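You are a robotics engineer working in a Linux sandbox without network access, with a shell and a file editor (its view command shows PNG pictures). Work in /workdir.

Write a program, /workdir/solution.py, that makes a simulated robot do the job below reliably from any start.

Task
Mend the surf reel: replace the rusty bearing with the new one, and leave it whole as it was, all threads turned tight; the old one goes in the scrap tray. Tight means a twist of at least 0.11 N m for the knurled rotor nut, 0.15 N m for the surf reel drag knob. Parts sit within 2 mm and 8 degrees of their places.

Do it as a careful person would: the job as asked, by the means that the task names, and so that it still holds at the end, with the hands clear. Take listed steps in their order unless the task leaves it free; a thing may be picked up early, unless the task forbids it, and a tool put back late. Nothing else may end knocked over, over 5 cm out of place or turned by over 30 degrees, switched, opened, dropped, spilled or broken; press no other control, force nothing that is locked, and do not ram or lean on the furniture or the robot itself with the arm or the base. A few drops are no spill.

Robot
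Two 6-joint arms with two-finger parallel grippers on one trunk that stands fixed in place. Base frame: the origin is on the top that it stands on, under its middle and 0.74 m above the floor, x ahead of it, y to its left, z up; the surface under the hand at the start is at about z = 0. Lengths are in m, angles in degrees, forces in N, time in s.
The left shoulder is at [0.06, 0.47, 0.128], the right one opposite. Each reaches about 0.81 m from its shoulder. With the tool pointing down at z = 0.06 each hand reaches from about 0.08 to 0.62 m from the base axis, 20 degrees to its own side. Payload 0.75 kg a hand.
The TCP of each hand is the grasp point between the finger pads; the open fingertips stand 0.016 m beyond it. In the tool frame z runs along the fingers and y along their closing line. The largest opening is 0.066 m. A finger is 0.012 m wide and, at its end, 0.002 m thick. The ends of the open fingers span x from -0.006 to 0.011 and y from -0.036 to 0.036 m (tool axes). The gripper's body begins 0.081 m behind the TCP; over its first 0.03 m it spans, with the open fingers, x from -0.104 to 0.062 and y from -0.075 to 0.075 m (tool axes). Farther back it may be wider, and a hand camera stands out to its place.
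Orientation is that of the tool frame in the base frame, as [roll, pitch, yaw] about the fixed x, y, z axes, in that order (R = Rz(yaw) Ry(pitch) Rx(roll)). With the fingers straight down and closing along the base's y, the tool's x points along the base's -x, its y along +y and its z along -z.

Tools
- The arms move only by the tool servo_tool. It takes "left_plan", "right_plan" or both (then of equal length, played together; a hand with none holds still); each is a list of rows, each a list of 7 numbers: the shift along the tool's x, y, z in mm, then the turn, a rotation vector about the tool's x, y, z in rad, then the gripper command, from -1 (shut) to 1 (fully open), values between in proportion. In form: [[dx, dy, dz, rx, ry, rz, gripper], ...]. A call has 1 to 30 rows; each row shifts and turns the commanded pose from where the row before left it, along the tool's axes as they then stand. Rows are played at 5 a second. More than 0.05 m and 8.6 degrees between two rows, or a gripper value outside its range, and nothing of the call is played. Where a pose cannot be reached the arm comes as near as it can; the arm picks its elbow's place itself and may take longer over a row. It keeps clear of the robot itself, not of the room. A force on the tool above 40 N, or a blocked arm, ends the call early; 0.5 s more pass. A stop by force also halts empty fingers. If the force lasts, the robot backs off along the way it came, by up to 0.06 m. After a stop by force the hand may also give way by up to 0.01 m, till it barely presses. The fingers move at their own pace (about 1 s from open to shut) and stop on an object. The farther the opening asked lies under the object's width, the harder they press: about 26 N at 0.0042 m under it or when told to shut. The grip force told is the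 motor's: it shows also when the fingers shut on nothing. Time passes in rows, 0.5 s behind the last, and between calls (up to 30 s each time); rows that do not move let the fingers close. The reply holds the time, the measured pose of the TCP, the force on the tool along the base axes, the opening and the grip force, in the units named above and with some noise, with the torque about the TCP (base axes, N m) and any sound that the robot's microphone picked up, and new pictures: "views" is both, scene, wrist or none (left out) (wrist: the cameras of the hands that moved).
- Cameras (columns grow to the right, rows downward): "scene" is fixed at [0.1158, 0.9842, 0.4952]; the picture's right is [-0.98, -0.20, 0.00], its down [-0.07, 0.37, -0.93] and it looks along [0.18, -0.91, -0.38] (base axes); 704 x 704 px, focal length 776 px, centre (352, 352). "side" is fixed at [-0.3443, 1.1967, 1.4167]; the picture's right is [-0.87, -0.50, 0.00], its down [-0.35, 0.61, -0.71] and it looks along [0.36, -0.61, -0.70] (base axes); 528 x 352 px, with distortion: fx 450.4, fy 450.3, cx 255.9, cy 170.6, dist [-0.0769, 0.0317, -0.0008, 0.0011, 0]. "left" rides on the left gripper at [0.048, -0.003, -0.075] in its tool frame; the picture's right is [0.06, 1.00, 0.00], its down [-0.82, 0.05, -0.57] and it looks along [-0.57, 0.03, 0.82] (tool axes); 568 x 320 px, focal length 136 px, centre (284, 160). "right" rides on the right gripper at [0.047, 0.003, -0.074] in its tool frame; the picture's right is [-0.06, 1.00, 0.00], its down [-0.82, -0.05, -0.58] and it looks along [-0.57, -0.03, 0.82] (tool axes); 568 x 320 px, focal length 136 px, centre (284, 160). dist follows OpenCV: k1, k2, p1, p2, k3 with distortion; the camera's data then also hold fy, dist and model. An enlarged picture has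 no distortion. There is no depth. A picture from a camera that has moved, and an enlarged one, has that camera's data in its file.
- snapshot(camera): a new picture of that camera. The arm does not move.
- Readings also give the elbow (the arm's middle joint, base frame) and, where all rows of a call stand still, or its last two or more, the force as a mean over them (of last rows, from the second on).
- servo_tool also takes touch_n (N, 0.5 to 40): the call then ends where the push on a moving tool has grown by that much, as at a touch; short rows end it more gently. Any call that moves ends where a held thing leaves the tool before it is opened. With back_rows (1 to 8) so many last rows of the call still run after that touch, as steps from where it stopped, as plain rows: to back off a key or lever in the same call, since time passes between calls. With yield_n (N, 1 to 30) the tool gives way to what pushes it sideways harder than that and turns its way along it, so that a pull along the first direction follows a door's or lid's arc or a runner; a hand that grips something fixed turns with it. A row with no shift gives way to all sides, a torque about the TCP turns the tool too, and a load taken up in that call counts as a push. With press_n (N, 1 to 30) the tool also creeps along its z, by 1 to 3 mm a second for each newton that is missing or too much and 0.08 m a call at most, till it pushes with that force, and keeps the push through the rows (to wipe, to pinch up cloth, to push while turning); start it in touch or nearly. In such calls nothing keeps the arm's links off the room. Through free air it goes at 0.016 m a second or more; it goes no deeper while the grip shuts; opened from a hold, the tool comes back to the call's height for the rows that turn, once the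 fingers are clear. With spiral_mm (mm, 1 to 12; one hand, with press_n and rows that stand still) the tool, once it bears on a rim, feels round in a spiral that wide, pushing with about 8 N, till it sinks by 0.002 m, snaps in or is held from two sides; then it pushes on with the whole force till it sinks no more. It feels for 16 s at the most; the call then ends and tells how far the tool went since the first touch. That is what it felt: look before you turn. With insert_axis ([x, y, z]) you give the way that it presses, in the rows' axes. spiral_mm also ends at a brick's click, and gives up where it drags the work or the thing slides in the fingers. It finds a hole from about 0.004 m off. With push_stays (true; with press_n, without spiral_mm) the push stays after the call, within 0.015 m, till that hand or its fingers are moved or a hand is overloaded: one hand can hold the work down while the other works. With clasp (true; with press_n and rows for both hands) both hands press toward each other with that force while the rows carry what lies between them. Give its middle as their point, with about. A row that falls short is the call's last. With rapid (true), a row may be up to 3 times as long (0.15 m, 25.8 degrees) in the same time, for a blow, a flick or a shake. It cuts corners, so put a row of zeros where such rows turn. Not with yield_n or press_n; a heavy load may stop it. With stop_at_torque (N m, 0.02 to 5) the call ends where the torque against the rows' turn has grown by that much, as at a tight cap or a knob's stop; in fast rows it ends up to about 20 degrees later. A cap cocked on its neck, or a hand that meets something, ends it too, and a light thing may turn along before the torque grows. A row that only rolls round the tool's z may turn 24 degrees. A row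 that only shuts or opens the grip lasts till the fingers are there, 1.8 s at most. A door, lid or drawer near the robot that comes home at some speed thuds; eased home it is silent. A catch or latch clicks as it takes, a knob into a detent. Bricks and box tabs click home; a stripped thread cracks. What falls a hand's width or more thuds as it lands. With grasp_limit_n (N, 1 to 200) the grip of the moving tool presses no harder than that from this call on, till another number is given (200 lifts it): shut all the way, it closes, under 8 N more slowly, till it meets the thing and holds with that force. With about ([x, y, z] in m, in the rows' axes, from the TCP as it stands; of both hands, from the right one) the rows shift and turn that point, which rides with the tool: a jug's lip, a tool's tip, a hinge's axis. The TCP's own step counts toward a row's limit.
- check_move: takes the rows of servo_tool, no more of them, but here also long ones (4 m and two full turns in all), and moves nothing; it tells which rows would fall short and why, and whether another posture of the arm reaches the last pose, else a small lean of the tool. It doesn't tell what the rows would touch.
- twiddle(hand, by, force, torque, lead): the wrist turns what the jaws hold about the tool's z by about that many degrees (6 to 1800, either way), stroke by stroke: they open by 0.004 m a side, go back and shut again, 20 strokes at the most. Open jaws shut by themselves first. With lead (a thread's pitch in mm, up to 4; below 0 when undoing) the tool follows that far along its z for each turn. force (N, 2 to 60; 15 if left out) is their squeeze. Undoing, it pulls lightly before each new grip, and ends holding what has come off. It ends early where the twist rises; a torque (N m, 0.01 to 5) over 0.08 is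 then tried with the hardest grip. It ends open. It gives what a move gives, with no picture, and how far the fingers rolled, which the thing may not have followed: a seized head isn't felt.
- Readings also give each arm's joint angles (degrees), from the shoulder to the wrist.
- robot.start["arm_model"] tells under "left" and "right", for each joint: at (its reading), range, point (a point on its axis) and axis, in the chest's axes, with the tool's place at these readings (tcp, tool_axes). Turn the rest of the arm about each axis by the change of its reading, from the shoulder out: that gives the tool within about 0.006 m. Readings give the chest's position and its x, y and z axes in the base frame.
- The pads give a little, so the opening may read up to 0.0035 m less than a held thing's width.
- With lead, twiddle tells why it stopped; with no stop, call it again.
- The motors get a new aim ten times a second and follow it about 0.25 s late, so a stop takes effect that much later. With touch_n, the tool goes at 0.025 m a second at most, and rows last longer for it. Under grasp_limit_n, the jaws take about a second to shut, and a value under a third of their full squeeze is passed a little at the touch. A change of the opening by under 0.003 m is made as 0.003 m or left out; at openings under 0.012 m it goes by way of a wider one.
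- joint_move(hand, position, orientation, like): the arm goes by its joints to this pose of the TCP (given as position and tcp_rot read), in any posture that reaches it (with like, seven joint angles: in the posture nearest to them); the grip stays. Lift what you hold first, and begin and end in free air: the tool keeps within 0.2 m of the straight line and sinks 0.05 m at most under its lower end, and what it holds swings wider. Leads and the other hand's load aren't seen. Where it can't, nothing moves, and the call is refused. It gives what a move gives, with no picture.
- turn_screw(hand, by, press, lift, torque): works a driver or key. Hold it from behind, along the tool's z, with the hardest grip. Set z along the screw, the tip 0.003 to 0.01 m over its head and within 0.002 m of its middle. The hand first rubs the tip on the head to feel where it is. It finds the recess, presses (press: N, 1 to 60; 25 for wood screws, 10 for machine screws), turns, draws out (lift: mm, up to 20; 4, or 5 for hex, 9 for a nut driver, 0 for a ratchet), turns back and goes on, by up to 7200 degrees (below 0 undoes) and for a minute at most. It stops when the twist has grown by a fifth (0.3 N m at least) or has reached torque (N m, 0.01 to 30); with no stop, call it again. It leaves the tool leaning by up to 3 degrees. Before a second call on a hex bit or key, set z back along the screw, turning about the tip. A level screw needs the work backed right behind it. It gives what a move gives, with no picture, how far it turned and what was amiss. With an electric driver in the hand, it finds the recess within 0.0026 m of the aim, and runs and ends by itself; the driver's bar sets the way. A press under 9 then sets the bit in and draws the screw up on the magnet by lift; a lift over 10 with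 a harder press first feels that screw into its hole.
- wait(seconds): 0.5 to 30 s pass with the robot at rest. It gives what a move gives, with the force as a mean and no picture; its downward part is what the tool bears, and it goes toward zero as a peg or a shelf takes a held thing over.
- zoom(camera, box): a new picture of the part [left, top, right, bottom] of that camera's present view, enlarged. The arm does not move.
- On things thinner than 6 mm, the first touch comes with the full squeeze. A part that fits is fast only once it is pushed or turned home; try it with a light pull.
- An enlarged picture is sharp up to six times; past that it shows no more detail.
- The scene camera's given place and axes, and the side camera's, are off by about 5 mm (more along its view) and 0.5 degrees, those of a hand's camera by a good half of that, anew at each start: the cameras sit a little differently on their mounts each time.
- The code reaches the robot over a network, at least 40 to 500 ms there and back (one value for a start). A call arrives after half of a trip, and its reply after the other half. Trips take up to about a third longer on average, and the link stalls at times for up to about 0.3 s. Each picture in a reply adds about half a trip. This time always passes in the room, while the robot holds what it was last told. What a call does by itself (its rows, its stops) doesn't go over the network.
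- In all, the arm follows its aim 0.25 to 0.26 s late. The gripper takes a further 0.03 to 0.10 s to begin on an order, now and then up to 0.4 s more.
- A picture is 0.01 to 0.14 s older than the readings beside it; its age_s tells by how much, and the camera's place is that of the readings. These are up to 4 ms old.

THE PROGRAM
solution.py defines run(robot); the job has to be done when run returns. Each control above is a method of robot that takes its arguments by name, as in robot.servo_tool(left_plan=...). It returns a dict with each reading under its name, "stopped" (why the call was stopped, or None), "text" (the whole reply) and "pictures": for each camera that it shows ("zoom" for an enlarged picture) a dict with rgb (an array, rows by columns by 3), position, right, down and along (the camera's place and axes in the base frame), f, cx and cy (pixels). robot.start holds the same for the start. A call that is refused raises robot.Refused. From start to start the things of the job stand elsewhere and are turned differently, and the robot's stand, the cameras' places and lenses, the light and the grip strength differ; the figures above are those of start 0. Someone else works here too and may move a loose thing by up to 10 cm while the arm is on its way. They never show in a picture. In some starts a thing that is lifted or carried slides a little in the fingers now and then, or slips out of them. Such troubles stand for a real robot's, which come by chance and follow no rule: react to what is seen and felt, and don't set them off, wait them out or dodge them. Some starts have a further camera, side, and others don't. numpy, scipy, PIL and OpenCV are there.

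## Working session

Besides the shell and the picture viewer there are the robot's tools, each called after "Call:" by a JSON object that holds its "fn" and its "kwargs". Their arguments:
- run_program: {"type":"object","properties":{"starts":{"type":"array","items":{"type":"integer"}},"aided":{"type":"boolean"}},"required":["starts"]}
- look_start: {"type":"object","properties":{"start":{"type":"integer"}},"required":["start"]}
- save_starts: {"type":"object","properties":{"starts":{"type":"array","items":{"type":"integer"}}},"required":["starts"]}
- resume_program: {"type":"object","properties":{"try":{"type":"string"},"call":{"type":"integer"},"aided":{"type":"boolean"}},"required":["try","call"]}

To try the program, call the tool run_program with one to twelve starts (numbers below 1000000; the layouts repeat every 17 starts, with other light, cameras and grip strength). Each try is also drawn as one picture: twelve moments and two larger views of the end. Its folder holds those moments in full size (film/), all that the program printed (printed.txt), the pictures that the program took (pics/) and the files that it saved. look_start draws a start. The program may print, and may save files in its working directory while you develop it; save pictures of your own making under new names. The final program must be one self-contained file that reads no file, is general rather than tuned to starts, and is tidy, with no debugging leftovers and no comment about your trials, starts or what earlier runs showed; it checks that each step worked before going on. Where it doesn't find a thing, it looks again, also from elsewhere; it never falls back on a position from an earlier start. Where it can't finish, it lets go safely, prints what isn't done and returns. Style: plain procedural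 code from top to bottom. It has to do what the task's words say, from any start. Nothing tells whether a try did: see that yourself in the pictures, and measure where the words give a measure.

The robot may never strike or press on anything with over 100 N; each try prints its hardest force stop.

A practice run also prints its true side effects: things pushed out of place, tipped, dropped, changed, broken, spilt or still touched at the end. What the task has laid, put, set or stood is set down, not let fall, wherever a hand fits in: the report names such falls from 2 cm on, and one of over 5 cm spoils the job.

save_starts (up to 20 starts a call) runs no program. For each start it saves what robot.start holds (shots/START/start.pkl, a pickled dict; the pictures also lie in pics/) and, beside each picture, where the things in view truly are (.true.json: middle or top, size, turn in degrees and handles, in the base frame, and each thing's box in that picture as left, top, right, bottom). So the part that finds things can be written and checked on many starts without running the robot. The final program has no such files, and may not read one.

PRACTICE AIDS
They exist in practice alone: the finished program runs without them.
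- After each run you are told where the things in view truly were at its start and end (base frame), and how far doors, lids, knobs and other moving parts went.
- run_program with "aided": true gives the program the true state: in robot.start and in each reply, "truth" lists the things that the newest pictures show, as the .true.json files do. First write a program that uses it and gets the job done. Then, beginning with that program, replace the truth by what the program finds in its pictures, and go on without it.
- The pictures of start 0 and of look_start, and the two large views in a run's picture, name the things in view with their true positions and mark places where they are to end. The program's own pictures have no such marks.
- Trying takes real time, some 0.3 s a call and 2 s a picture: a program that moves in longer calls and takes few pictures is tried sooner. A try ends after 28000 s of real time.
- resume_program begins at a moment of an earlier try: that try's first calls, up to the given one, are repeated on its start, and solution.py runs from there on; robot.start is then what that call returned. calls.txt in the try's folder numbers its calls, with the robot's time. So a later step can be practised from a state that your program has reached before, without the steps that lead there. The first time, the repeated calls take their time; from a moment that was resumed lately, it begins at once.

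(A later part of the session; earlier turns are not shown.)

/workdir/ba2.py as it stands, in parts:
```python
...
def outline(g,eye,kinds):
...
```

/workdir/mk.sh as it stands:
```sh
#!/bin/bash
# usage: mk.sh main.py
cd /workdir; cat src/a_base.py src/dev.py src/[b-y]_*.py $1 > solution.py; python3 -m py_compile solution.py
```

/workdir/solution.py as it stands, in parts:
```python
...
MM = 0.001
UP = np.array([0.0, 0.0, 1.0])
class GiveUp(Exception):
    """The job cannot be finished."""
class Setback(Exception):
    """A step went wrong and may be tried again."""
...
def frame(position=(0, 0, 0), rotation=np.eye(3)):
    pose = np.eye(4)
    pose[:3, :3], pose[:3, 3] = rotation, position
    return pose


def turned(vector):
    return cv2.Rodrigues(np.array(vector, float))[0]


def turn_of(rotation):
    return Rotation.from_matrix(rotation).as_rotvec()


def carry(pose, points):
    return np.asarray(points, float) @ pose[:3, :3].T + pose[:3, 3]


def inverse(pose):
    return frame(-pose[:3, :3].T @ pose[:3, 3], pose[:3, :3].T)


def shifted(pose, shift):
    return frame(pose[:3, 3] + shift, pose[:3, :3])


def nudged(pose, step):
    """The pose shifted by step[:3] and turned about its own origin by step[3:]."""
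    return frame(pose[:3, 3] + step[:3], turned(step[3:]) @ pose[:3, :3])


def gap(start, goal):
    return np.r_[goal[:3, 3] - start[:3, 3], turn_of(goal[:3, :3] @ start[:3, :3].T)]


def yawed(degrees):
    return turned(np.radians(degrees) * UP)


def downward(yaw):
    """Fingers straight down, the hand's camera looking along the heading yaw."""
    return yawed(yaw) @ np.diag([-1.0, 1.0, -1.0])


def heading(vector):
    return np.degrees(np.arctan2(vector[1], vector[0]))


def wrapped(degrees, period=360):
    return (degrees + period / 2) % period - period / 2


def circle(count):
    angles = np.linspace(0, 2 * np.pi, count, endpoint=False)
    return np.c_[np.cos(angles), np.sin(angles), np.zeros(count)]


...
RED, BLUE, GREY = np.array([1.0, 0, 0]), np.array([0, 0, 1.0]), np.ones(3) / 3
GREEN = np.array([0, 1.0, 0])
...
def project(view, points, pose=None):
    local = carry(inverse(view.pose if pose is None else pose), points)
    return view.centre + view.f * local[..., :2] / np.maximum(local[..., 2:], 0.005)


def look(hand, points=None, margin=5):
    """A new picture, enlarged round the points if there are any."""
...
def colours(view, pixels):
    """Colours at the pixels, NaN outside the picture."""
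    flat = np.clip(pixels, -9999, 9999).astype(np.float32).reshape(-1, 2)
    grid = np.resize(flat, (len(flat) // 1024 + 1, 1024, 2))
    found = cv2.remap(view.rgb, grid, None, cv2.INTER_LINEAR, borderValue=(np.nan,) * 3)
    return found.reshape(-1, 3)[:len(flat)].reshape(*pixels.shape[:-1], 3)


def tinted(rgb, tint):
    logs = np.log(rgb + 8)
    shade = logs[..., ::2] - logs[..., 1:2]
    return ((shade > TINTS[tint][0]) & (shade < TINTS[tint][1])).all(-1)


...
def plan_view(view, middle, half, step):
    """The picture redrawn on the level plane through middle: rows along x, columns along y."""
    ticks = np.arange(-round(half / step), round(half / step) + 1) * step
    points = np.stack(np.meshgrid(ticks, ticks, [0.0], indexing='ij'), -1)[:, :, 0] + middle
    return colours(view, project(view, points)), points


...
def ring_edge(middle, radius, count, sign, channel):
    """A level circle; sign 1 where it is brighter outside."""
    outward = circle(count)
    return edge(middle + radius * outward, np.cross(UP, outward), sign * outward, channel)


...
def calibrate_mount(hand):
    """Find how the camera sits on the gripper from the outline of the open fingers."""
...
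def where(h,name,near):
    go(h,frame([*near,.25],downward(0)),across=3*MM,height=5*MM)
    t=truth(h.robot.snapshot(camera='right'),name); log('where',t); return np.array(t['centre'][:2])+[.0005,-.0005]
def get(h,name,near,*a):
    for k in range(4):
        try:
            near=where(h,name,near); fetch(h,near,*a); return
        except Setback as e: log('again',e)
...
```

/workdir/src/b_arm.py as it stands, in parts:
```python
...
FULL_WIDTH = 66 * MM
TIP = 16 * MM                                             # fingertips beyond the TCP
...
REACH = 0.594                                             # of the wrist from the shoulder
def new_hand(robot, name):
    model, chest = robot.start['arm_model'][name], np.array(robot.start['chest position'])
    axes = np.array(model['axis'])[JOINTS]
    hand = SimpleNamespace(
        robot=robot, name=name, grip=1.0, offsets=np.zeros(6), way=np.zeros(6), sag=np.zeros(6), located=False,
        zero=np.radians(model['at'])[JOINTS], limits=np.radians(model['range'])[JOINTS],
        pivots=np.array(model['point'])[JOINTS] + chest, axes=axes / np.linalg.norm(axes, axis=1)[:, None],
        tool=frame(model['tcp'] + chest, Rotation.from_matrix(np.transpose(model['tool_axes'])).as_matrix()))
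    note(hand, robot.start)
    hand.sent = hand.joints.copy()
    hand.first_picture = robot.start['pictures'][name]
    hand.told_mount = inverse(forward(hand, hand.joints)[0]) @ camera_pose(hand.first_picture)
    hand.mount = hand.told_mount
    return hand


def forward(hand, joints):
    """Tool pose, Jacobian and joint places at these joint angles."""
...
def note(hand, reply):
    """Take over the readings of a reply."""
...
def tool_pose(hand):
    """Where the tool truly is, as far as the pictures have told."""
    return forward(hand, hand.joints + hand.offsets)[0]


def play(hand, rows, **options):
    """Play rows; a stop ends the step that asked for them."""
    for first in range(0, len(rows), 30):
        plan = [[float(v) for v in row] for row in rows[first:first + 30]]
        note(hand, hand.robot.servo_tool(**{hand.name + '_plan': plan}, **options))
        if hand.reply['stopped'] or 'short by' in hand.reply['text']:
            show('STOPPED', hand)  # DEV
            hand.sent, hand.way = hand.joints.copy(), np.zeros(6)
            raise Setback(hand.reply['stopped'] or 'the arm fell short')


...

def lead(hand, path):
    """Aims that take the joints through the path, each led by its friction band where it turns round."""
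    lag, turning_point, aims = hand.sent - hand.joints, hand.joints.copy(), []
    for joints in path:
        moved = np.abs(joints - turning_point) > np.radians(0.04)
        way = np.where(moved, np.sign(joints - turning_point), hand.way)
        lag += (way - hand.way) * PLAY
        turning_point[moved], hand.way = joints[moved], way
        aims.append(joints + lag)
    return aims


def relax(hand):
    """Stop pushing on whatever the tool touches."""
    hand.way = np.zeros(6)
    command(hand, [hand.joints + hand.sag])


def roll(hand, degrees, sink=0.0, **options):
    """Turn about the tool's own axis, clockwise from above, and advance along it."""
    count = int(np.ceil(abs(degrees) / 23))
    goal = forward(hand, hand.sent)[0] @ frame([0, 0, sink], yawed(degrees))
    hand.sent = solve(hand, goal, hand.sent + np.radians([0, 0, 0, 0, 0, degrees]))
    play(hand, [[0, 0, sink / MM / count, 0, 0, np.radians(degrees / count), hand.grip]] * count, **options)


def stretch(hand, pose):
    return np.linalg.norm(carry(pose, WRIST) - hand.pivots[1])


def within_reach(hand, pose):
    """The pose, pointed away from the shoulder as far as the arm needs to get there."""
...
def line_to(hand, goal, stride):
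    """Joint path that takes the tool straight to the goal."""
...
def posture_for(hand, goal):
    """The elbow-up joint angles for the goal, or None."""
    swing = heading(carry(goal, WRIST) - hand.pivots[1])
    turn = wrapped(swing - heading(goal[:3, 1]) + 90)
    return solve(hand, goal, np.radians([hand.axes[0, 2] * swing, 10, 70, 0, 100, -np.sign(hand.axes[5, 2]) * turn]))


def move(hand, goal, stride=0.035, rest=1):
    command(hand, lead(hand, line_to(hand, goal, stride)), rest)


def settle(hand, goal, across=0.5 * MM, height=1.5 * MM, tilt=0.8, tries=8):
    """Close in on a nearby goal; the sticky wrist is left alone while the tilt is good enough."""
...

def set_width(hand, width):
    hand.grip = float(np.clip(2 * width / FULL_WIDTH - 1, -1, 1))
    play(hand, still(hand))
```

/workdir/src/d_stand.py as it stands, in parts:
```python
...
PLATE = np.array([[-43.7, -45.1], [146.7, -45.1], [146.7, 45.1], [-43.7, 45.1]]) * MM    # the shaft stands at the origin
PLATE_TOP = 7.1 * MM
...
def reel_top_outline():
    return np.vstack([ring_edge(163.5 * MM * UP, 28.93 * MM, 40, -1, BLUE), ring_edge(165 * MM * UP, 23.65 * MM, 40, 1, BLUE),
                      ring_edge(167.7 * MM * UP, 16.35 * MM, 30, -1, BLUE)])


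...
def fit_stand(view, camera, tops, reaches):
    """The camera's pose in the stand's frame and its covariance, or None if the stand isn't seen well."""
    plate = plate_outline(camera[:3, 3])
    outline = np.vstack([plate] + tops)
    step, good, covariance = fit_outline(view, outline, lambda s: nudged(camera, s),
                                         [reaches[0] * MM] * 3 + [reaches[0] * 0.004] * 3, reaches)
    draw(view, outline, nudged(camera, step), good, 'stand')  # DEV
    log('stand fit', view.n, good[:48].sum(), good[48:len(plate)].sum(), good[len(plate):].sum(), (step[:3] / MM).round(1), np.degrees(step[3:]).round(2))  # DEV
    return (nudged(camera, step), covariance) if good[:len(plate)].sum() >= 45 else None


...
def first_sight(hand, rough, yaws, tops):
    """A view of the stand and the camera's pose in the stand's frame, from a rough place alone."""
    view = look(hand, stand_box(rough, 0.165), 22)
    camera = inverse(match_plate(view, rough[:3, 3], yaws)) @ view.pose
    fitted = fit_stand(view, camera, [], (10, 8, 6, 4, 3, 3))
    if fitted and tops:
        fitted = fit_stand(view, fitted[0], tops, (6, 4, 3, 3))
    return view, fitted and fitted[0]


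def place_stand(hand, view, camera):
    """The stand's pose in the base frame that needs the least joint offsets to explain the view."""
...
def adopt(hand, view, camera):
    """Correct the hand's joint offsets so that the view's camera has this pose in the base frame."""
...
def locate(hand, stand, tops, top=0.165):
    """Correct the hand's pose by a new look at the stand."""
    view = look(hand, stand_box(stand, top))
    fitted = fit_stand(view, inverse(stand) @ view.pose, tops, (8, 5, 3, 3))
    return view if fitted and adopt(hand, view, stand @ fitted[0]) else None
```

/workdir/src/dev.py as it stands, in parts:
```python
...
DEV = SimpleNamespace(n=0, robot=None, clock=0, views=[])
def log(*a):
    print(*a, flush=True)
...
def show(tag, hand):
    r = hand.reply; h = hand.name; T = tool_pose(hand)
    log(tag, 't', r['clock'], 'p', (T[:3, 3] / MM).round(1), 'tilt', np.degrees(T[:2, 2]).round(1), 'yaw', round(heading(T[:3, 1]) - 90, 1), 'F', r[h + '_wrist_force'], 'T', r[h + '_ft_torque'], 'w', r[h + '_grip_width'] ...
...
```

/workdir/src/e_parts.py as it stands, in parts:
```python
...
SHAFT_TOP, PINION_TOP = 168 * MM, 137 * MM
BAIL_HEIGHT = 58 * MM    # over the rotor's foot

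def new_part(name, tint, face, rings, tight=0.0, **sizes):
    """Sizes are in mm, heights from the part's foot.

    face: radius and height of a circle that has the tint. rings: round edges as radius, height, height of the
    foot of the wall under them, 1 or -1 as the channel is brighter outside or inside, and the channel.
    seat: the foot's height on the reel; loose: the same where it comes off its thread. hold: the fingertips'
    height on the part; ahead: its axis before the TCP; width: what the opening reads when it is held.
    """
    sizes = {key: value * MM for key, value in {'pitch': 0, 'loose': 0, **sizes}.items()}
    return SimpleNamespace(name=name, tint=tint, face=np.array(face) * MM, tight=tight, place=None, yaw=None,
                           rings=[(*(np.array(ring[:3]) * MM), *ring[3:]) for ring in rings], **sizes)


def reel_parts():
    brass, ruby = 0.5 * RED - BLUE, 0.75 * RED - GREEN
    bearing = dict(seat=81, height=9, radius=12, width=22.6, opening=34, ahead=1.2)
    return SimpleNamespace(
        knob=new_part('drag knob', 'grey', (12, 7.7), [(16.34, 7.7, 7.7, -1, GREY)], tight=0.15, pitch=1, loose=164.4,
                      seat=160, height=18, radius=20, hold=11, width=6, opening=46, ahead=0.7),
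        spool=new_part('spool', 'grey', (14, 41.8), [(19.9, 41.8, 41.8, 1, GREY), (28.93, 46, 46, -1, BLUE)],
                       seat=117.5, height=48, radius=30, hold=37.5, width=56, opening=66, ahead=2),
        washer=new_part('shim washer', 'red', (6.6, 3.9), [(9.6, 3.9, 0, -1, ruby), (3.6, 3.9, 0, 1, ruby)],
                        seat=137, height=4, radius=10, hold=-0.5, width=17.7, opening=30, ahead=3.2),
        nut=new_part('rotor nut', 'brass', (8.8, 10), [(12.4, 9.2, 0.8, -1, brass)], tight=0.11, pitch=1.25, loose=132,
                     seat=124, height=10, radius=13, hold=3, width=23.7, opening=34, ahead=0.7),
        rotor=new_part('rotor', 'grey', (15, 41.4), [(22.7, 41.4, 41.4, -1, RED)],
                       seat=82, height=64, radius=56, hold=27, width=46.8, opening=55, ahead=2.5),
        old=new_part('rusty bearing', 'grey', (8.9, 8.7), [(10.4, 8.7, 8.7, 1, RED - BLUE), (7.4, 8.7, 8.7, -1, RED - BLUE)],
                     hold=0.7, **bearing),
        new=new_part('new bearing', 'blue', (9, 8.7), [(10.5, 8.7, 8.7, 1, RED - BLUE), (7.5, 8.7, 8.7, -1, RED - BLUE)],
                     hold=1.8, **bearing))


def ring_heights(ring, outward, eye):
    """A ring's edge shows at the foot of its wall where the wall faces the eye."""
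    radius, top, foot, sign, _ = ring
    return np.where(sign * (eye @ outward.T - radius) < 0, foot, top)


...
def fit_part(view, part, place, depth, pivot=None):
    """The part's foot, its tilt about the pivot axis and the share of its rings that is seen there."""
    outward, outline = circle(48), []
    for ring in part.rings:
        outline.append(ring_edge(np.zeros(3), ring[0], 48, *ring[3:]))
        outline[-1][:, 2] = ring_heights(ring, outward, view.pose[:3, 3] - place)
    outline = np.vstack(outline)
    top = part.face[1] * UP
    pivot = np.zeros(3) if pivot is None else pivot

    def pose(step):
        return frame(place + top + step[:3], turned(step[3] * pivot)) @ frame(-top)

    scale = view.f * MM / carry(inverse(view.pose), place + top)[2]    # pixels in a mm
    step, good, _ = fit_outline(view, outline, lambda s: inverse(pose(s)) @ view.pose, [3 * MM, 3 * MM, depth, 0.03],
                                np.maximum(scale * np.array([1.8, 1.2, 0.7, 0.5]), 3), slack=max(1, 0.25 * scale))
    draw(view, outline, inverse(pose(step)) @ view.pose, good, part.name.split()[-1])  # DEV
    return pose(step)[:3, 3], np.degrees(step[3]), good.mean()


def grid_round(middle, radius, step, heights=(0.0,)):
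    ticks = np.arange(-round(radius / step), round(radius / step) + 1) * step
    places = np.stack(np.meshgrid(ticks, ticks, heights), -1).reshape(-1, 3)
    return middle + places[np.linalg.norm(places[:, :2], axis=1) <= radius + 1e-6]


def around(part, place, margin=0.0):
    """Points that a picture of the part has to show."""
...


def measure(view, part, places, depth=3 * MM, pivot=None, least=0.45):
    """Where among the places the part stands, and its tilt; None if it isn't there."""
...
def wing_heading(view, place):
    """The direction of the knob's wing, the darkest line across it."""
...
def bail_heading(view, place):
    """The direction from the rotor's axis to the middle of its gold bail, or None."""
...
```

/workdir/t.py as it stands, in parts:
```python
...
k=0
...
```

View /workdir/v/a.png

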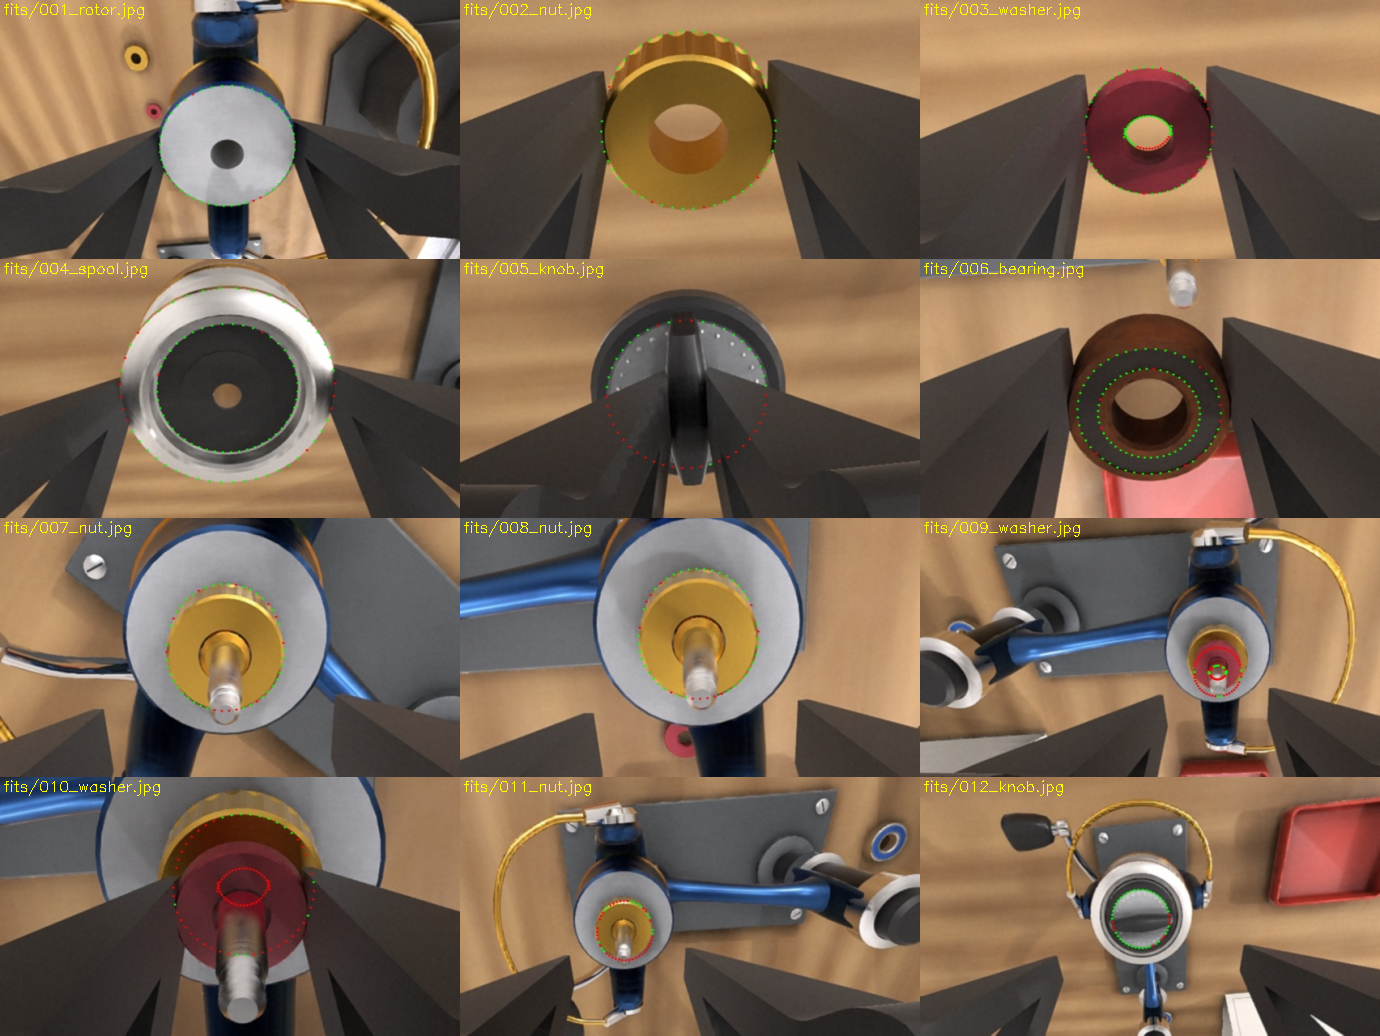

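```bash
cd /workdir && python3 - <<'E'
import re
def sub(path,old,new):
    s=open(path).read(); assert s.count(old)==1,(path,old,s.count(old)); open(path,'w').write(s.replace(old,new))
B='src/b_arm.py'
sub(B,"""sag=np.zeros(6), located=False,
""","""sag=np.zeros(6), located=False,
        load=None, hold=None,
""")
s=open(B).read()
a=s.index('def play(hand'); b=s.index('def lead(hand')
s=s[:a]+'''def holding(hand):
    return hand.load is not None and abs(hand.width - hand.load.width) < 2.5 * MM


def play(hand, rows, **options):
    """Play rows. False if they ended at the torque asked for; any other stop ends the step that asked for them."""
    for first in range(0, len(rows), 30):
        plan = [[float(v) for v in row] for row in rows[first:first + 30]]
        try:
            note(hand, hand.robot.servo_tool(**{hand.name + '_plan': plan}, **options))
            trouble = hand.reply['stopped'] or 'short by' in hand.reply['text'] and 'the arm fell short'
        except hand.robot.Refused as refusal:
            trouble = str(refusal)
        if trouble and 'torque grew' in trouble:
            hand.sent = np.r_[hand.sent[:5], hand.joints[5]]
            return False
        if trouble:
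            show('STOPPED', hand)  # DEV
            hand.sent, hand.way = hand.joints.copy(), np.zeros(6)
            raise Setback(trouble)
        if hand.load and not holding(hand):
            raise Setback('the %s slipped out' % hand.load.name)
    return True


def still(hand, count=1):
    return [[0] * 6 + [hand.grip]] * count


def command(hand, aims, rest=1, wiggle=0):
    """Send the motors through these joint angles, after each twisting to and fro by the wiggle."""
    rows = []
    for aim in aims:
        step = inverse(forward(hand, hand.sent)[0]) @ forward(hand, aim)[0]
        rows.append([*step[:3, 3] / MM, *turn_of(step[:3, :3]), hand.grip])
        rows += [[0, 0, 0, 0, 0, np.radians(twist), hand.grip] for twist in (wiggle, -wiggle) if wiggle]
        hand.sent, wiggle = aim, -wiggle
    play(hand, rows + still(hand, rest))


'''+s[b:]
s=s.replace("""    play(hand, [[0, 0, sink / MM / count, 0, 0, np.radians(degrees / count), hand.grip]] * count, **options)""",
"""    return play(hand, [[0, 0, sink / MM / count, 0, 0, np.radians(degrees / count), hand.grip]] * count, **options)""")
a=s.index('def set_width')
s=s[:a]+'''def slide(hand, goal, stride=1.5 * MM, push=5.0, lag=4.5 * MM, wiggle=0):
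    """Go to the goal in short steps. False where something holds the tool back."""
    path = line_to(hand, goal, stride)
    aims, hand.way = lead(hand, path), hand.way
    places = [forward(hand, joints)[0][:3, 3] for joints in [hand.joints] + path]
    way, behind = (places[-1] - places[0]) / np.linalg.norm(places[-1] - places[0]), 0.0
    for first in range(0, len(path), 2):
        command(hand, aims[first:first + 2], 1, wiggle)
        before, behind = behind, (places[min(first + 2, len(path))] - forward(hand, hand.joints)[0][:3, 3]) @ way
        force = -way @ hand.reply[hand.name + '_wrist_force']
        log('   slide z %.1f behind %.1f force %.1f' % (tool_pose(hand)[2, 3] / MM, behind / MM, force), (gap(goal, tool_pose(hand))[:2] / MM).round(1), np.degrees(tool_pose(hand)[:2, 2]).round(1))  # DEV
        if behind > lag or force > push * (1 if behind - before > stride / 2 else 1.8):
            return False
    return True


'''+s[a:]
s=s.replace("aims, hand.way = lead(hand, path), hand.way","aims = lead(hand, path)")
s+='''
def tool_yaw(hand):
    return heading(tool_pose(hand)[:3, 1]) - 90


def wrist_angle(hand):
    return np.degrees(hand.joints[5])


'''
open(B,'w').write(s)

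P='src/e_parts.py'
sub(P,"brass, ruby = 0.5 * RED - BLUE, 0.75 * RED - GREEN","brass, ruby = 0.5 * RED - BLUE, 0.35 * RED + BLUE - 1.35 * GREEN")
s=open(P).read()
a=s.index('def new_part'); b=s.index('def ring_heights')
s=s[:a]+'''def new_part(name, tint, face, rings, tight=0.0, thread=0, **sizes):
    """Sizes are in mm, heights from the part's foot.

    face: radius and height of a circle that has the tint. rings: round edges as radius, height, height of the
    foot of the wall under them, 1 or -1 as the channel is brighter outside or inside, and the channel.
    seat: the foot's height on the reel; gate: the same where the bore meets what it fits on; thread: the degrees
    that it takes to screw it on. hold: the fingertips' height on the part; ahead: its axis before the TCP;
    width: what the opening reads when it is held.
    """
    sizes = {key: value * MM for key, value in {'pitch': 0, **sizes}.items()}
    return SimpleNamespace(
        name=name, tint=tint, face=np.array(face) * MM, tight=tight, thread=thread, wound=thread, state='reel', place=None,
        yaw=None, first_height=None, misfit=False, rings=[(*(np.array(ring[:3]) * MM), *ring[3:]) for ring in rings], **sizes)


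def reel_parts():
    brass, ruby = 0.5 * RED - BLUE, 0.35 * RED + BLUE - 1.35 * GREEN
    bearing = dict(seat=81, gate=137, height=9, radius=12, width=22.6, opening=34, hold=1.5, ahead=1.2)
    return SimpleNamespace(
        knob=new_part('drag knob', 'grey', (12, 7.7), [(16.34, 7.7, 7.7, -1, GREY)], tight=0.15, pitch=1, thread=1500,
                      seat=160, gate=168, height=18, radius=20, hold=11, width=6, opening=46, ahead=0.7),
        spool=new_part('spool', 'grey', (14, 41.8), [(19.9, 41.8, 41.8, 1, GREY), (28.93, 46, 46, -1, BLUE)],
                       seat=117.5, gate=144.5, height=48, radius=30, hold=37.5, width=56, opening=66, ahead=2),
        washer=new_part('shim washer', 'red', (6.6, 3.9), [(9.6, 3.9, 0, -1, ruby), (3.6, 3.9, 0, 1, ruby)],
                        seat=137, gate=168, height=4, radius=10, hold=0, width=17.7, opening=30, ahead=3.2),
        nut=new_part('rotor nut', 'brass', (8.8, 10), [(12.4, 9.2, 0.8, -1, brass)], tight=0.11, pitch=1.25, thread=2170,
                     seat=124, gate=137, height=10, radius=13, hold=3.5, width=23.7, opening=33, ahead=0.7),
        rotor=new_part('rotor', 'grey', (15, 41.4), [(22.7, 41.4, 41.4, -1, RED)],
                       seat=82, gate=129, height=64, radius=56, hold=27, width=46.8, opening=55, ahead=2.5),
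        old=new_part('rusty bearing', 'grey', (8.9, 8.7), [(10.4, 8.7, 8.7, 1, RED - BLUE), (7.4, 8.7, 8.7, -1, RED - BLUE)],
                     **bearing),
        new=new_part('new bearing', 'blue', (9, 8.7), [(10.5, 8.7, 8.7, 1, RED - BLUE), (7.5, 8.7, 8.7, -1, RED - BLUE)],
                     **bearing))


'''+s[b:]
s=s.replace("""    outward, outline = circle(48), []
    for ring in part.rings:
        outline.append(ring_edge(np.zeros(3), ring[0], 48, *ring[3:]))
        outline[-1][:, 2] = ring_heights(ring, outward, view.pose[:3, 3] - place)
""","""    outline = []
    for ring in part.rings:
        count = min(48, int(5 * ring[0] / MM))
        outline.append(ring_edge(np.zeros(3), ring[0], count, *ring[3:]))
        outline[-1][:, 2] = ring_heights(ring, circle(count), view.pose[:3, 3] - place)
""")
s=s.rstrip('\n')+'''


def reel_in(view, middle):
    """The foot of the reel's shaft, from the bright lip of its spool, or None."""
    places = grid_round(np.r_[middle[:2], 164 * MM], 0.15, 2.5 * MM)
    lip, inside, outside = (colours(view, project(view, places[:, None] + radius * MM * circle(16))) @ BLUE
                            for radius in (26.3, 19, 34))
    scores = np.tanh(np.nan_to_num(lip - np.maximum(inside, outside)) / 40).mean(1)
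    log('reel', view.n, np.sort(scores)[[-1, -30]].round(2), places[scores.argmax()])  # DEV
    return places[scores.argmax()] * [1, 1, 0] if scores.max() > 0.55 else None


def tray_in(view, middle):
    """The pose of the scrap tray, x along its length, or None."""
    rgb, points = plan_view(view, np.r_[middle[:2], 0.02], 0.32, 2 * MM)
    red = cv2.morphologyEx(tinted(rgb, 'red').astype(np.uint8), cv2.MORPH_CLOSE, np.ones((3, 3)))
    for contour in cv2.findContours(red, cv2.RETR_EXTERNAL, cv2.CHAIN_APPROX_SIMPLE)[0]:
        corners = points[0, 0, :2] + cv2.boxPoints(cv2.minAreaRect(contour))[:, ::-1] * 2 * MM
        short, long = sorted(np.diff(corners[:3], axis=0), key=np.linalg.norm)
        if 0.075 < np.linalg.norm(short) < 0.105 and 0.1 < np.linalg.norm(long) < 0.135:
            log('tray', view.n, corners.mean(0), np.linalg.norm([short, long], axis=1), round(heading(long)))  # DEV
            return frame([*corners.mean(0), 0], yawed(heading(long)))
    return None


'''
open(P,'w').write(s)
sub('src/d_stand.py',"""    return (nudged(camera, step), covariance) if good[:len(plate)].sum() >= 45 else None""",
"""    return nudged(camera, step) if good[:len(plate)].sum() >= 45 and good[len(plate):].sum() >= 40 * len(tops) else None""")
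sub('src/d_stand.py',"The camera's pose in the stand's frame and its covariance, or None","The camera's pose in the stand's frame, or None")
sub('src/d_stand.py',"step, good, covariance = fit_outline","step, good, _ = fit_outline")
sub('src/d_stand.py',"""    if fitted and tops:
        fitted = fit_stand(view, fitted[0], tops, (6, 4, 3, 3))
    return view, fitted and fitted[0]""","""    if fitted is not None and tops:
        fitted = fit_stand(view, fitted, tops, (6, 4, 3, 3))
    return view, fitted""")
sub('src/d_stand.py',"return view if fitted and adopt(hand, view, stand @ fitted[0]) else None","return fitted is not None and adopt(hand, view, stand @ fitted)")
E
cat > src/f_plan.py <<'E'
# ---------------------------------------------------------------- room to move

TRAVEL, HIGH, TALL = 0.245, 0.34, 0.27    # TCP heights for going across, and the height taken for big unknown things
CELL = 0.01
MAP = np.stack(np.meshgrid(np.arange(-0.1, 0.8, CELL), np.arange(-0.8, 0.8, CELL), [0.0], indexing='ij'), -1)[:, :, 0]
TRAY_HALF, TRAY_FLOOR = (55 * MM, 42.5 * MM), 4 * MM
PAD_MIDDLE = 3.4 * MM
STAND_BARS = np.array([    # from x, y to x, y, radius and top: body, shaft, stem, post, axle, crank and its grip
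    [0, 0, 0, 0, 25, 90], [0, 0, 0, 0, 6, 168], [15, 0, 108, 0, 12, 112], [122, 0, 122, 0, 20, 140],
    [0, 30, 0, -42, 9, 73], [0, -42, -46, -55, 7, 93], [-47, -58, -49, -90, 14, 106]]) * MM


def block(pose, half=(0, 0), radius=0.0, top=0.0):
    """An obstacle: a box with rounded corners that stands on the table."""
    return SimpleNamespace(into=inverse(pose), half=half, radius=radius, top=top)


def distance_to(obstacle, points):
    """The level distance from the obstacle's side, 0 or less over it."""
    return np.linalg.norm(np.maximum(np.abs(carry(obstacle.into, points)[..., :2]) - obstacle.half, 0), axis=-1) - obstacle.radius


def plate_block(job):
    return block(job.stand @ frame([*PLATE.mean(0), 0]), np.ptp(PLATE, axis=0) / 2, 0, PLATE_TOP + 2 * MM)


def part_blocks(job, but):
    return [block(frame(part.place), radius=part.radius, top=part.place[2] + part.height)
            for part in vars(job.parts).values() if part is not but and part.state in ('reel', 'table')]


def obstacles(job, but=None):
    blocks = [block(frame(), radius=0.055, top=0.075), block(frame(), radius=0.025, top=1), plate_block(job)]
    for x0, y0, x1, y1, radius, top in STAND_BARS:
        bar = frame([(x0 + x1) / 2, (y0 + y1) / 2, 0], yawed(heading([x1 - x0, y1 - y0])))
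        blocks.append(block(job.stand @ bar, (np.hypot(x1 - x0, y1 - y0) / 2, 0), radius, top))
    if job.tray is not None:
        length, width = TRAY_HALF
        blocks += [block(job.tray @ frame([side * length, 0, 0]), (0, width), 2 * MM, 24 * MM) for side in (-1, 1)]
        blocks += [block(job.tray @ frame([0, side * width, 0]), (length, 0), 2 * MM, 24 * MM) for side in (-1, 1)]
    return blocks + part_blocks(job, but)


def in_tray(job, points):
    return distance_to(block(job.tray, TRAY_HALF), points) <= 0 if job.tray is not None else np.zeros(points.shape[:-1], bool)


def on_map(layer, points):
    cells = np.clip(np.round((points[..., :2] - MAP[0, 0, :2]) / CELL).astype(int), 0, np.array(layer.shape) - 1)
    return layer[cells[..., 0], cells[..., 1]]


def distances(cells):
    return cv2.distanceTransform((~cells).astype(np.uint8), cv2.DIST_L2, 5) * CELL - CELL / 2


def bare_cells(view):
    """The cells of the map where the picture shows the table, above the fingers."""
    pixels = project(view, MAP)
    return tinted(colours(view, pixels), 'wood') & (pixels[..., 1] < project(view, carry(view.tool, [8 * MM, 0, TIP]))[1] - 4)


def draw_map(job, bare):
    """Big patches that are neither table nor something known count as tall."""
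    known = np.min([distance_to(obstacle, MAP) for obstacle in obstacles(job)], 0) < 0.025
    unknown = ~bare & ~known & ~in_tray(job, MAP) & (MAP[..., 0] > 0.08)
    tall = cv2.morphologyEx(unknown.astype(np.uint8), cv2.MORPH_OPEN, np.ones((5, 5))) > 0
    job.to_tall, job.to_clutter = distances(tall), distances(~bare)
    cv2.imwrite('map.png', cv2.resize(np.dstack([known, bare, tall]).astype(np.uint8)[::-1, ::-1] * 200, None, fx=5, fy=5, interpolation=0))  # DEV


def lattice(*ranges):
    ticks = [np.linspace(low, high, int((high - low) / 14) + 2) for low, high in ranges]
    return np.stack(np.meshgrid(*ticks), -1).reshape(-1, 3) * MM


def gripper_points(width):
    """Points all over the hand, in the tool's frame: rail, housing, camera, wrist and fingers."""
    body = [lattice((-35, 35), (-76, 76), (-108, -78)), lattice((-106, -25), (-26, 26), (-138, -82)),
            lattice((35, 64), (-12, 12), (-92, -64)), lattice((-35, 35), (-35, 35), (-230, -120))]
    corners = [([x0, side * (width / MM / 2 + y0), 16], [x1, side * (width / MM / 2 + y1), -40])
               for side in (-1, 1) for x0, x1 in ((-1.5, -22), (3.4, 3), (8.3, 28)) for y0, y1 in ((0, 0), (2, 28))]
    return np.vstack(body + [np.linspace(tip, root, 7) * MM for tip, root in corners])


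def clearance(job, points, but):
    """How far sets of points keep from everything known."""
    least = np.maximum(on_map(job.to_tall, points), points[..., 2] - TALL)
    for obstacle in obstacles(job, but):
        least = np.minimum(least, np.maximum(distance_to(obstacle, points), points[..., 2] - obstacle.top))
    return least.min(-1)


def hover(part, pose):
    """Where the tool waits before it goes down to the pose."""
    return shifted(pose @ frame([0, 0, -15 * MM]), (part.height - part.hold + 10 * MM) * UP)


def room_for(job, hand, part, pose):
    """The clearance of hand and forearm at the pose and above it; -1 if the arm can't take it."""
    joints = posture_for(hand, pose) if stretch(hand, pose) < REACH - 4 * MM else None
    if joints is None or (np.abs(joints - hand.limits.mean(1)) > np.ptp(hand.limits, axis=1) / 2 - np.radians(6)).any():
        return -1
    pivots = forward(hand, joints)[2]
    forearm = (np.linspace(pivots[2], pivots[4], 20)[:, None] + 0.025 * circle(6) - 0.03 * UP).reshape(-1, 3)
    points = gripper_points(part.opening)
    return clearance(job, np.r_[carry(pose, points), carry(hover(part, pose), points), forearm], part)


def best_pose(job, hand, part, choices, least):
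    """Of the choices (pose, yaw, lean), the one with room enough that is nearest to the way the hand works."""
    choices = [choice for choice in choices if stretch(hand, choice[0]) < REACH]
    if not choices:
        return None
    points = gripper_points(part.opening)
    rooms = clearance(job, np.array([carry(pose, points) for pose, _, _ in choices]), part)
    costs = np.array([abs(lean) * MM + abs(wrapped(yaw - working_yaw(job, hand))) / 30 * MM for _, yaw, lean in choices])
    for index in np.argsort(costs - np.minimum(rooms, 20 * MM)):
        if rooms[index] >= least and room_for(job, hand, part, choices[index][0]) >= least:
            return choices[index]
    return None


def working_yaw(job, hand):
    """The tool's yaw at the reel: across the stand, looking away from the hand's own side."""
    return heading(job.stand[:3, 0]) + (90 if hand.name == 'right' else -90)


def leaning(yaw, lean):
    return downward(yaw) @ turned([0, np.radians(lean), 0])


def grip_pose(part, place, yaw, lean=0):
    tips = place + (part.hold + 4.9 * MM * abs(np.sin(np.radians(lean)))) * UP
    return frame(tips, leaning(yaw, lean)) @ frame([-(PAD_MIDDLE if lean else part.ahead), 0, -TIP])


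def plan_grip(job, hand, part, place, leans, least=6 * MM):
    yaws = range(0, 360, 15) if part.yaw is None or place is not part.place else (part.yaw, part.yaw + 180)
    return best_pose(job, hand, part, [(grip_pose(part, place, yaw, lean), yaw, lean) for yaw in yaws for lean in leans], least)


def plan_release(job, hand, part, place, leans=(0,), least=12 * MM):
    return best_pose(job, hand, part, [(frame(place, leaning(yaw, lean)) @ inverse(hand.hold), yaw, lean)
                                       for yaw in range(0, 360, 15) for lean in leans], least)


def free_spot(job, hand, part, taker):
    """A bare place near the reel where the hand can set the part down and the taker can take it upright."""
    spots = MAP.reshape(-1, 3)
    space = np.minimum(job.to_clutter.ravel() + 5 * MM, np.min([distance_to(obstacle, spots) for obstacle in obstacles(job, part)], 0))
    for other in part_blocks(job, part):
        space = np.minimum(space, distance_to(other, spots) - 15 * MM)
    if job.parts.new.state == 'table' and part is not job.parts.new:
        space = np.minimum(space, np.linalg.norm(spots - job.parts.new.place, axis=1) - 70 * MM)
    reaches = np.array([np.linalg.norm((spots - arm.pivots[1])[:, :2], axis=1) for arm in (hand, taker)])
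    fit = (space > part.radius + 20 * MM) & (spots[:, 0] > 0.13) & (reaches.min(0) > 0.22) & (reaches[1] < 0.575)
    costs = np.linalg.norm(spots - job.stand[:3, 3], axis=1) + 2 * np.maximum(reaches - 0.45, 0).sum(0)
    for spot in spots[fit][np.argsort(costs[fit])][:400:2]:
        plan = plan_release(job, hand, part, spot)
        if plan and plan_grip(job, taker, part, spot, (0,), 12 * MM):
            return spot, plan[0]
    raise GiveUp('there is no room on the table for the ' + part.name)


def travel(job, hand, goal):
    """Go up, across and down to the goal."""
    start = tool_pose(hand)
    way = gap(start, within_reach(hand, goal))
    if np.linalg.norm(way[:2]) > 8 * MM or np.linalg.norm(way[3:]) > np.radians(10):
        height = HIGH if on_map(job.to_tall, np.linspace(start[:3, 3], goal[:3, 3], 30)).min() < 0.13 else TRAVEL
        if start[2, 3] < height - 0.01:
            move(hand, shifted(start, (height - start[2, 3]) * UP), 0.025, 0)
        if goal[2, 3] < height - 0.01:
            move(hand, shifted(goal, (height - goal[2, 3]) * UP))
    move(hand, goal, 0.025)


E
cat > src/g_look.py <<'E'
# ---------------------------------------------------------------- finding things

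LOOKOUT = 0.205    # the TCP's height for a look at the shaft


def new_job(robot):
    right, left = new_hand(robot, 'right'), new_hand(robot, 'left')
    job = SimpleNamespace(right=right, left=left, active=left, worker=right, parts=reel_parts(), stand=None, tray=None,
                          axis=None, axis_marks=[], bail=None, to_tall=np.zeros(MAP.shape[:2]), to_clutter=None)
    job.parts.new.state = 'lost'
    return job


def park(job, hand):
    travel(job, hand, frame([0.3, hand.pivots[1, 1], HIGH], downward(0)))


def viewpoint(hand, middle, height):
    """The place nearest to above the middle where the hand is at ease."""
    shoulder, side = hand.pivots[1] * [1, 1, 0], np.sign(hand.pivots[1, 1])
    out = np.array([max(middle[0], 0.16), side * np.clip(side * middle[1], -0.15, 0.7), 0]) - shoulder
    return shoulder + out * np.clip(np.linalg.norm(out), 0.22, 0.49) / np.linalg.norm(out) + height * UP


def search(job, hand, near, sight, name):
    """Look for something from above, first where it is expected and then farther round."""
    for middle in near * [1, 1, 0] + np.r_[np.zeros((1, 3)), 0.17 * circle(6), 0.32 * circle(10)]:
        eye = viewpoint(hand, middle, TRAVEL)
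        if middle[0] < 0 or np.linalg.norm((eye - middle)[:2]) > 0.3:
            continue
        eye[2] = HIGH if on_map(job.to_tall, eye) < 0.13 else TRAVEL
        for turn in (0, 120, -120):
            try:
                travel(job, hand, frame(eye, downward(heading(eye - hand.pivots[1]) + turn)))
            except Setback:
                if hand.load and not holding(hand):
                    raise
                continue
            found = sight(look(hand, middle + 0.14 * circle(8) if job.stand is not None else None), middle)
            if found is not None:
                return found
    raise GiveUp('the %s is not to be found' % name)


def prepare(job, hand):
    """Open the hand and find how its camera sits."""
    set_width(hand, FULL_WIDTH)
    for shift in (0, 0.05, 0.1):
        travel(job, hand, frame([0.3, hand.pivots[1, 1] - np.sign(hand.pivots[1, 1]) * shift, HIGH], downward(0)))
        if calibrate_mount(hand):
            return
    raise GiveUp('the %s camera does not show the fingers' % hand.name)


def sight_stand(job, hand, rough, yaws):
    """A view of the stand from above, and the camera's pose in the stand's frame."""
    tops = [reel_top_outline()] if job.parts.knob.state == 'reel' else []
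    for turn in (180, 90, -90, 0):
        goal = frame(viewpoint(hand, carry(rough, [0.03, 0, 0]), 0.26), downward(heading(rough[:3, 0]) + turn))
        travel(job, hand, goal)
        settle(hand, goal, 4 * MM, 6 * MM, 2)
        view, camera = first_sight(hand, rough, yaws, tops)
        if camera is not None:
            return view, camera
    raise Setback('the %s hand cannot make out the stand' % hand.name)


def employ(job, hand):
    """Make this the hand that moves, with the other one out of the way."""
    if job.active is not hand:
        park(job, job.active)
        job.active = hand
        set_width(hand, FULL_WIDTH)
    if job.stand is not None and not hand.located:
        prepare(job, hand)
        view, camera = sight_stand(job, hand, job.stand, [heading(job.stand[:3, 0])])
        if not adopt(hand, view, job.stand @ camera):
            raise Setback('the %s hand does not know where it is' % hand.name)
        log('offsets', hand.name, np.degrees(hand.offsets).round(2))  # DEV


def to_lookout(job):
    hand = job.worker
    employ(job, hand)
    goal = frame(job.axis + LOOKOUT * UP, downward(working_yaw(job, hand)))
    travel(job, hand, goal)
    settle(hand, goal, 1.2 * MM, 2 * MM, 1)


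def find_reel(job):
    """Find the stand, choose the hand that works at it and correct that hand's pose there."""
    job.stand, job.left.located = None, False
    employ(job, job.right)
    prepare(job, job.right)
    rough = frame(search(job, job.right, np.array([0.26, -0.08, 0]), reel_in, 'reel'))
    seen = [(job.right, *sight_stand(job, job.right, rough, range(0, 360, 4)))]
    stand = place_stand(*seen[0])
    if stretch(job.right, frame(stand[:3, 3] + 0.225 * UP, downward(0))) > REACH:
        employ(job, job.left)
        prepare(job, job.left)
        seen.append((job.left, *sight_stand(job, job.left, stand, [heading(stand[:3, 0])])))
        stand = place_stand(*seen[1])
    for hand, view, camera in seen:
        adopt(hand, view, stand @ camera)
        log('offsets', hand.name, np.degrees(hand.offsets).round(2))  # DEV
    job.stand, job.axis, job.worker = stand, stand[:3, 3], seen[-1][0]
    for part in vars(job.parts).values():
        part.place = job.axis + part.seat * UP
    for _ in range(2):
        to_lookout(job)
        if not locate(job.worker, stand, [reel_top_outline()]):
            raise Setback('the stand is not where it seemed to be')
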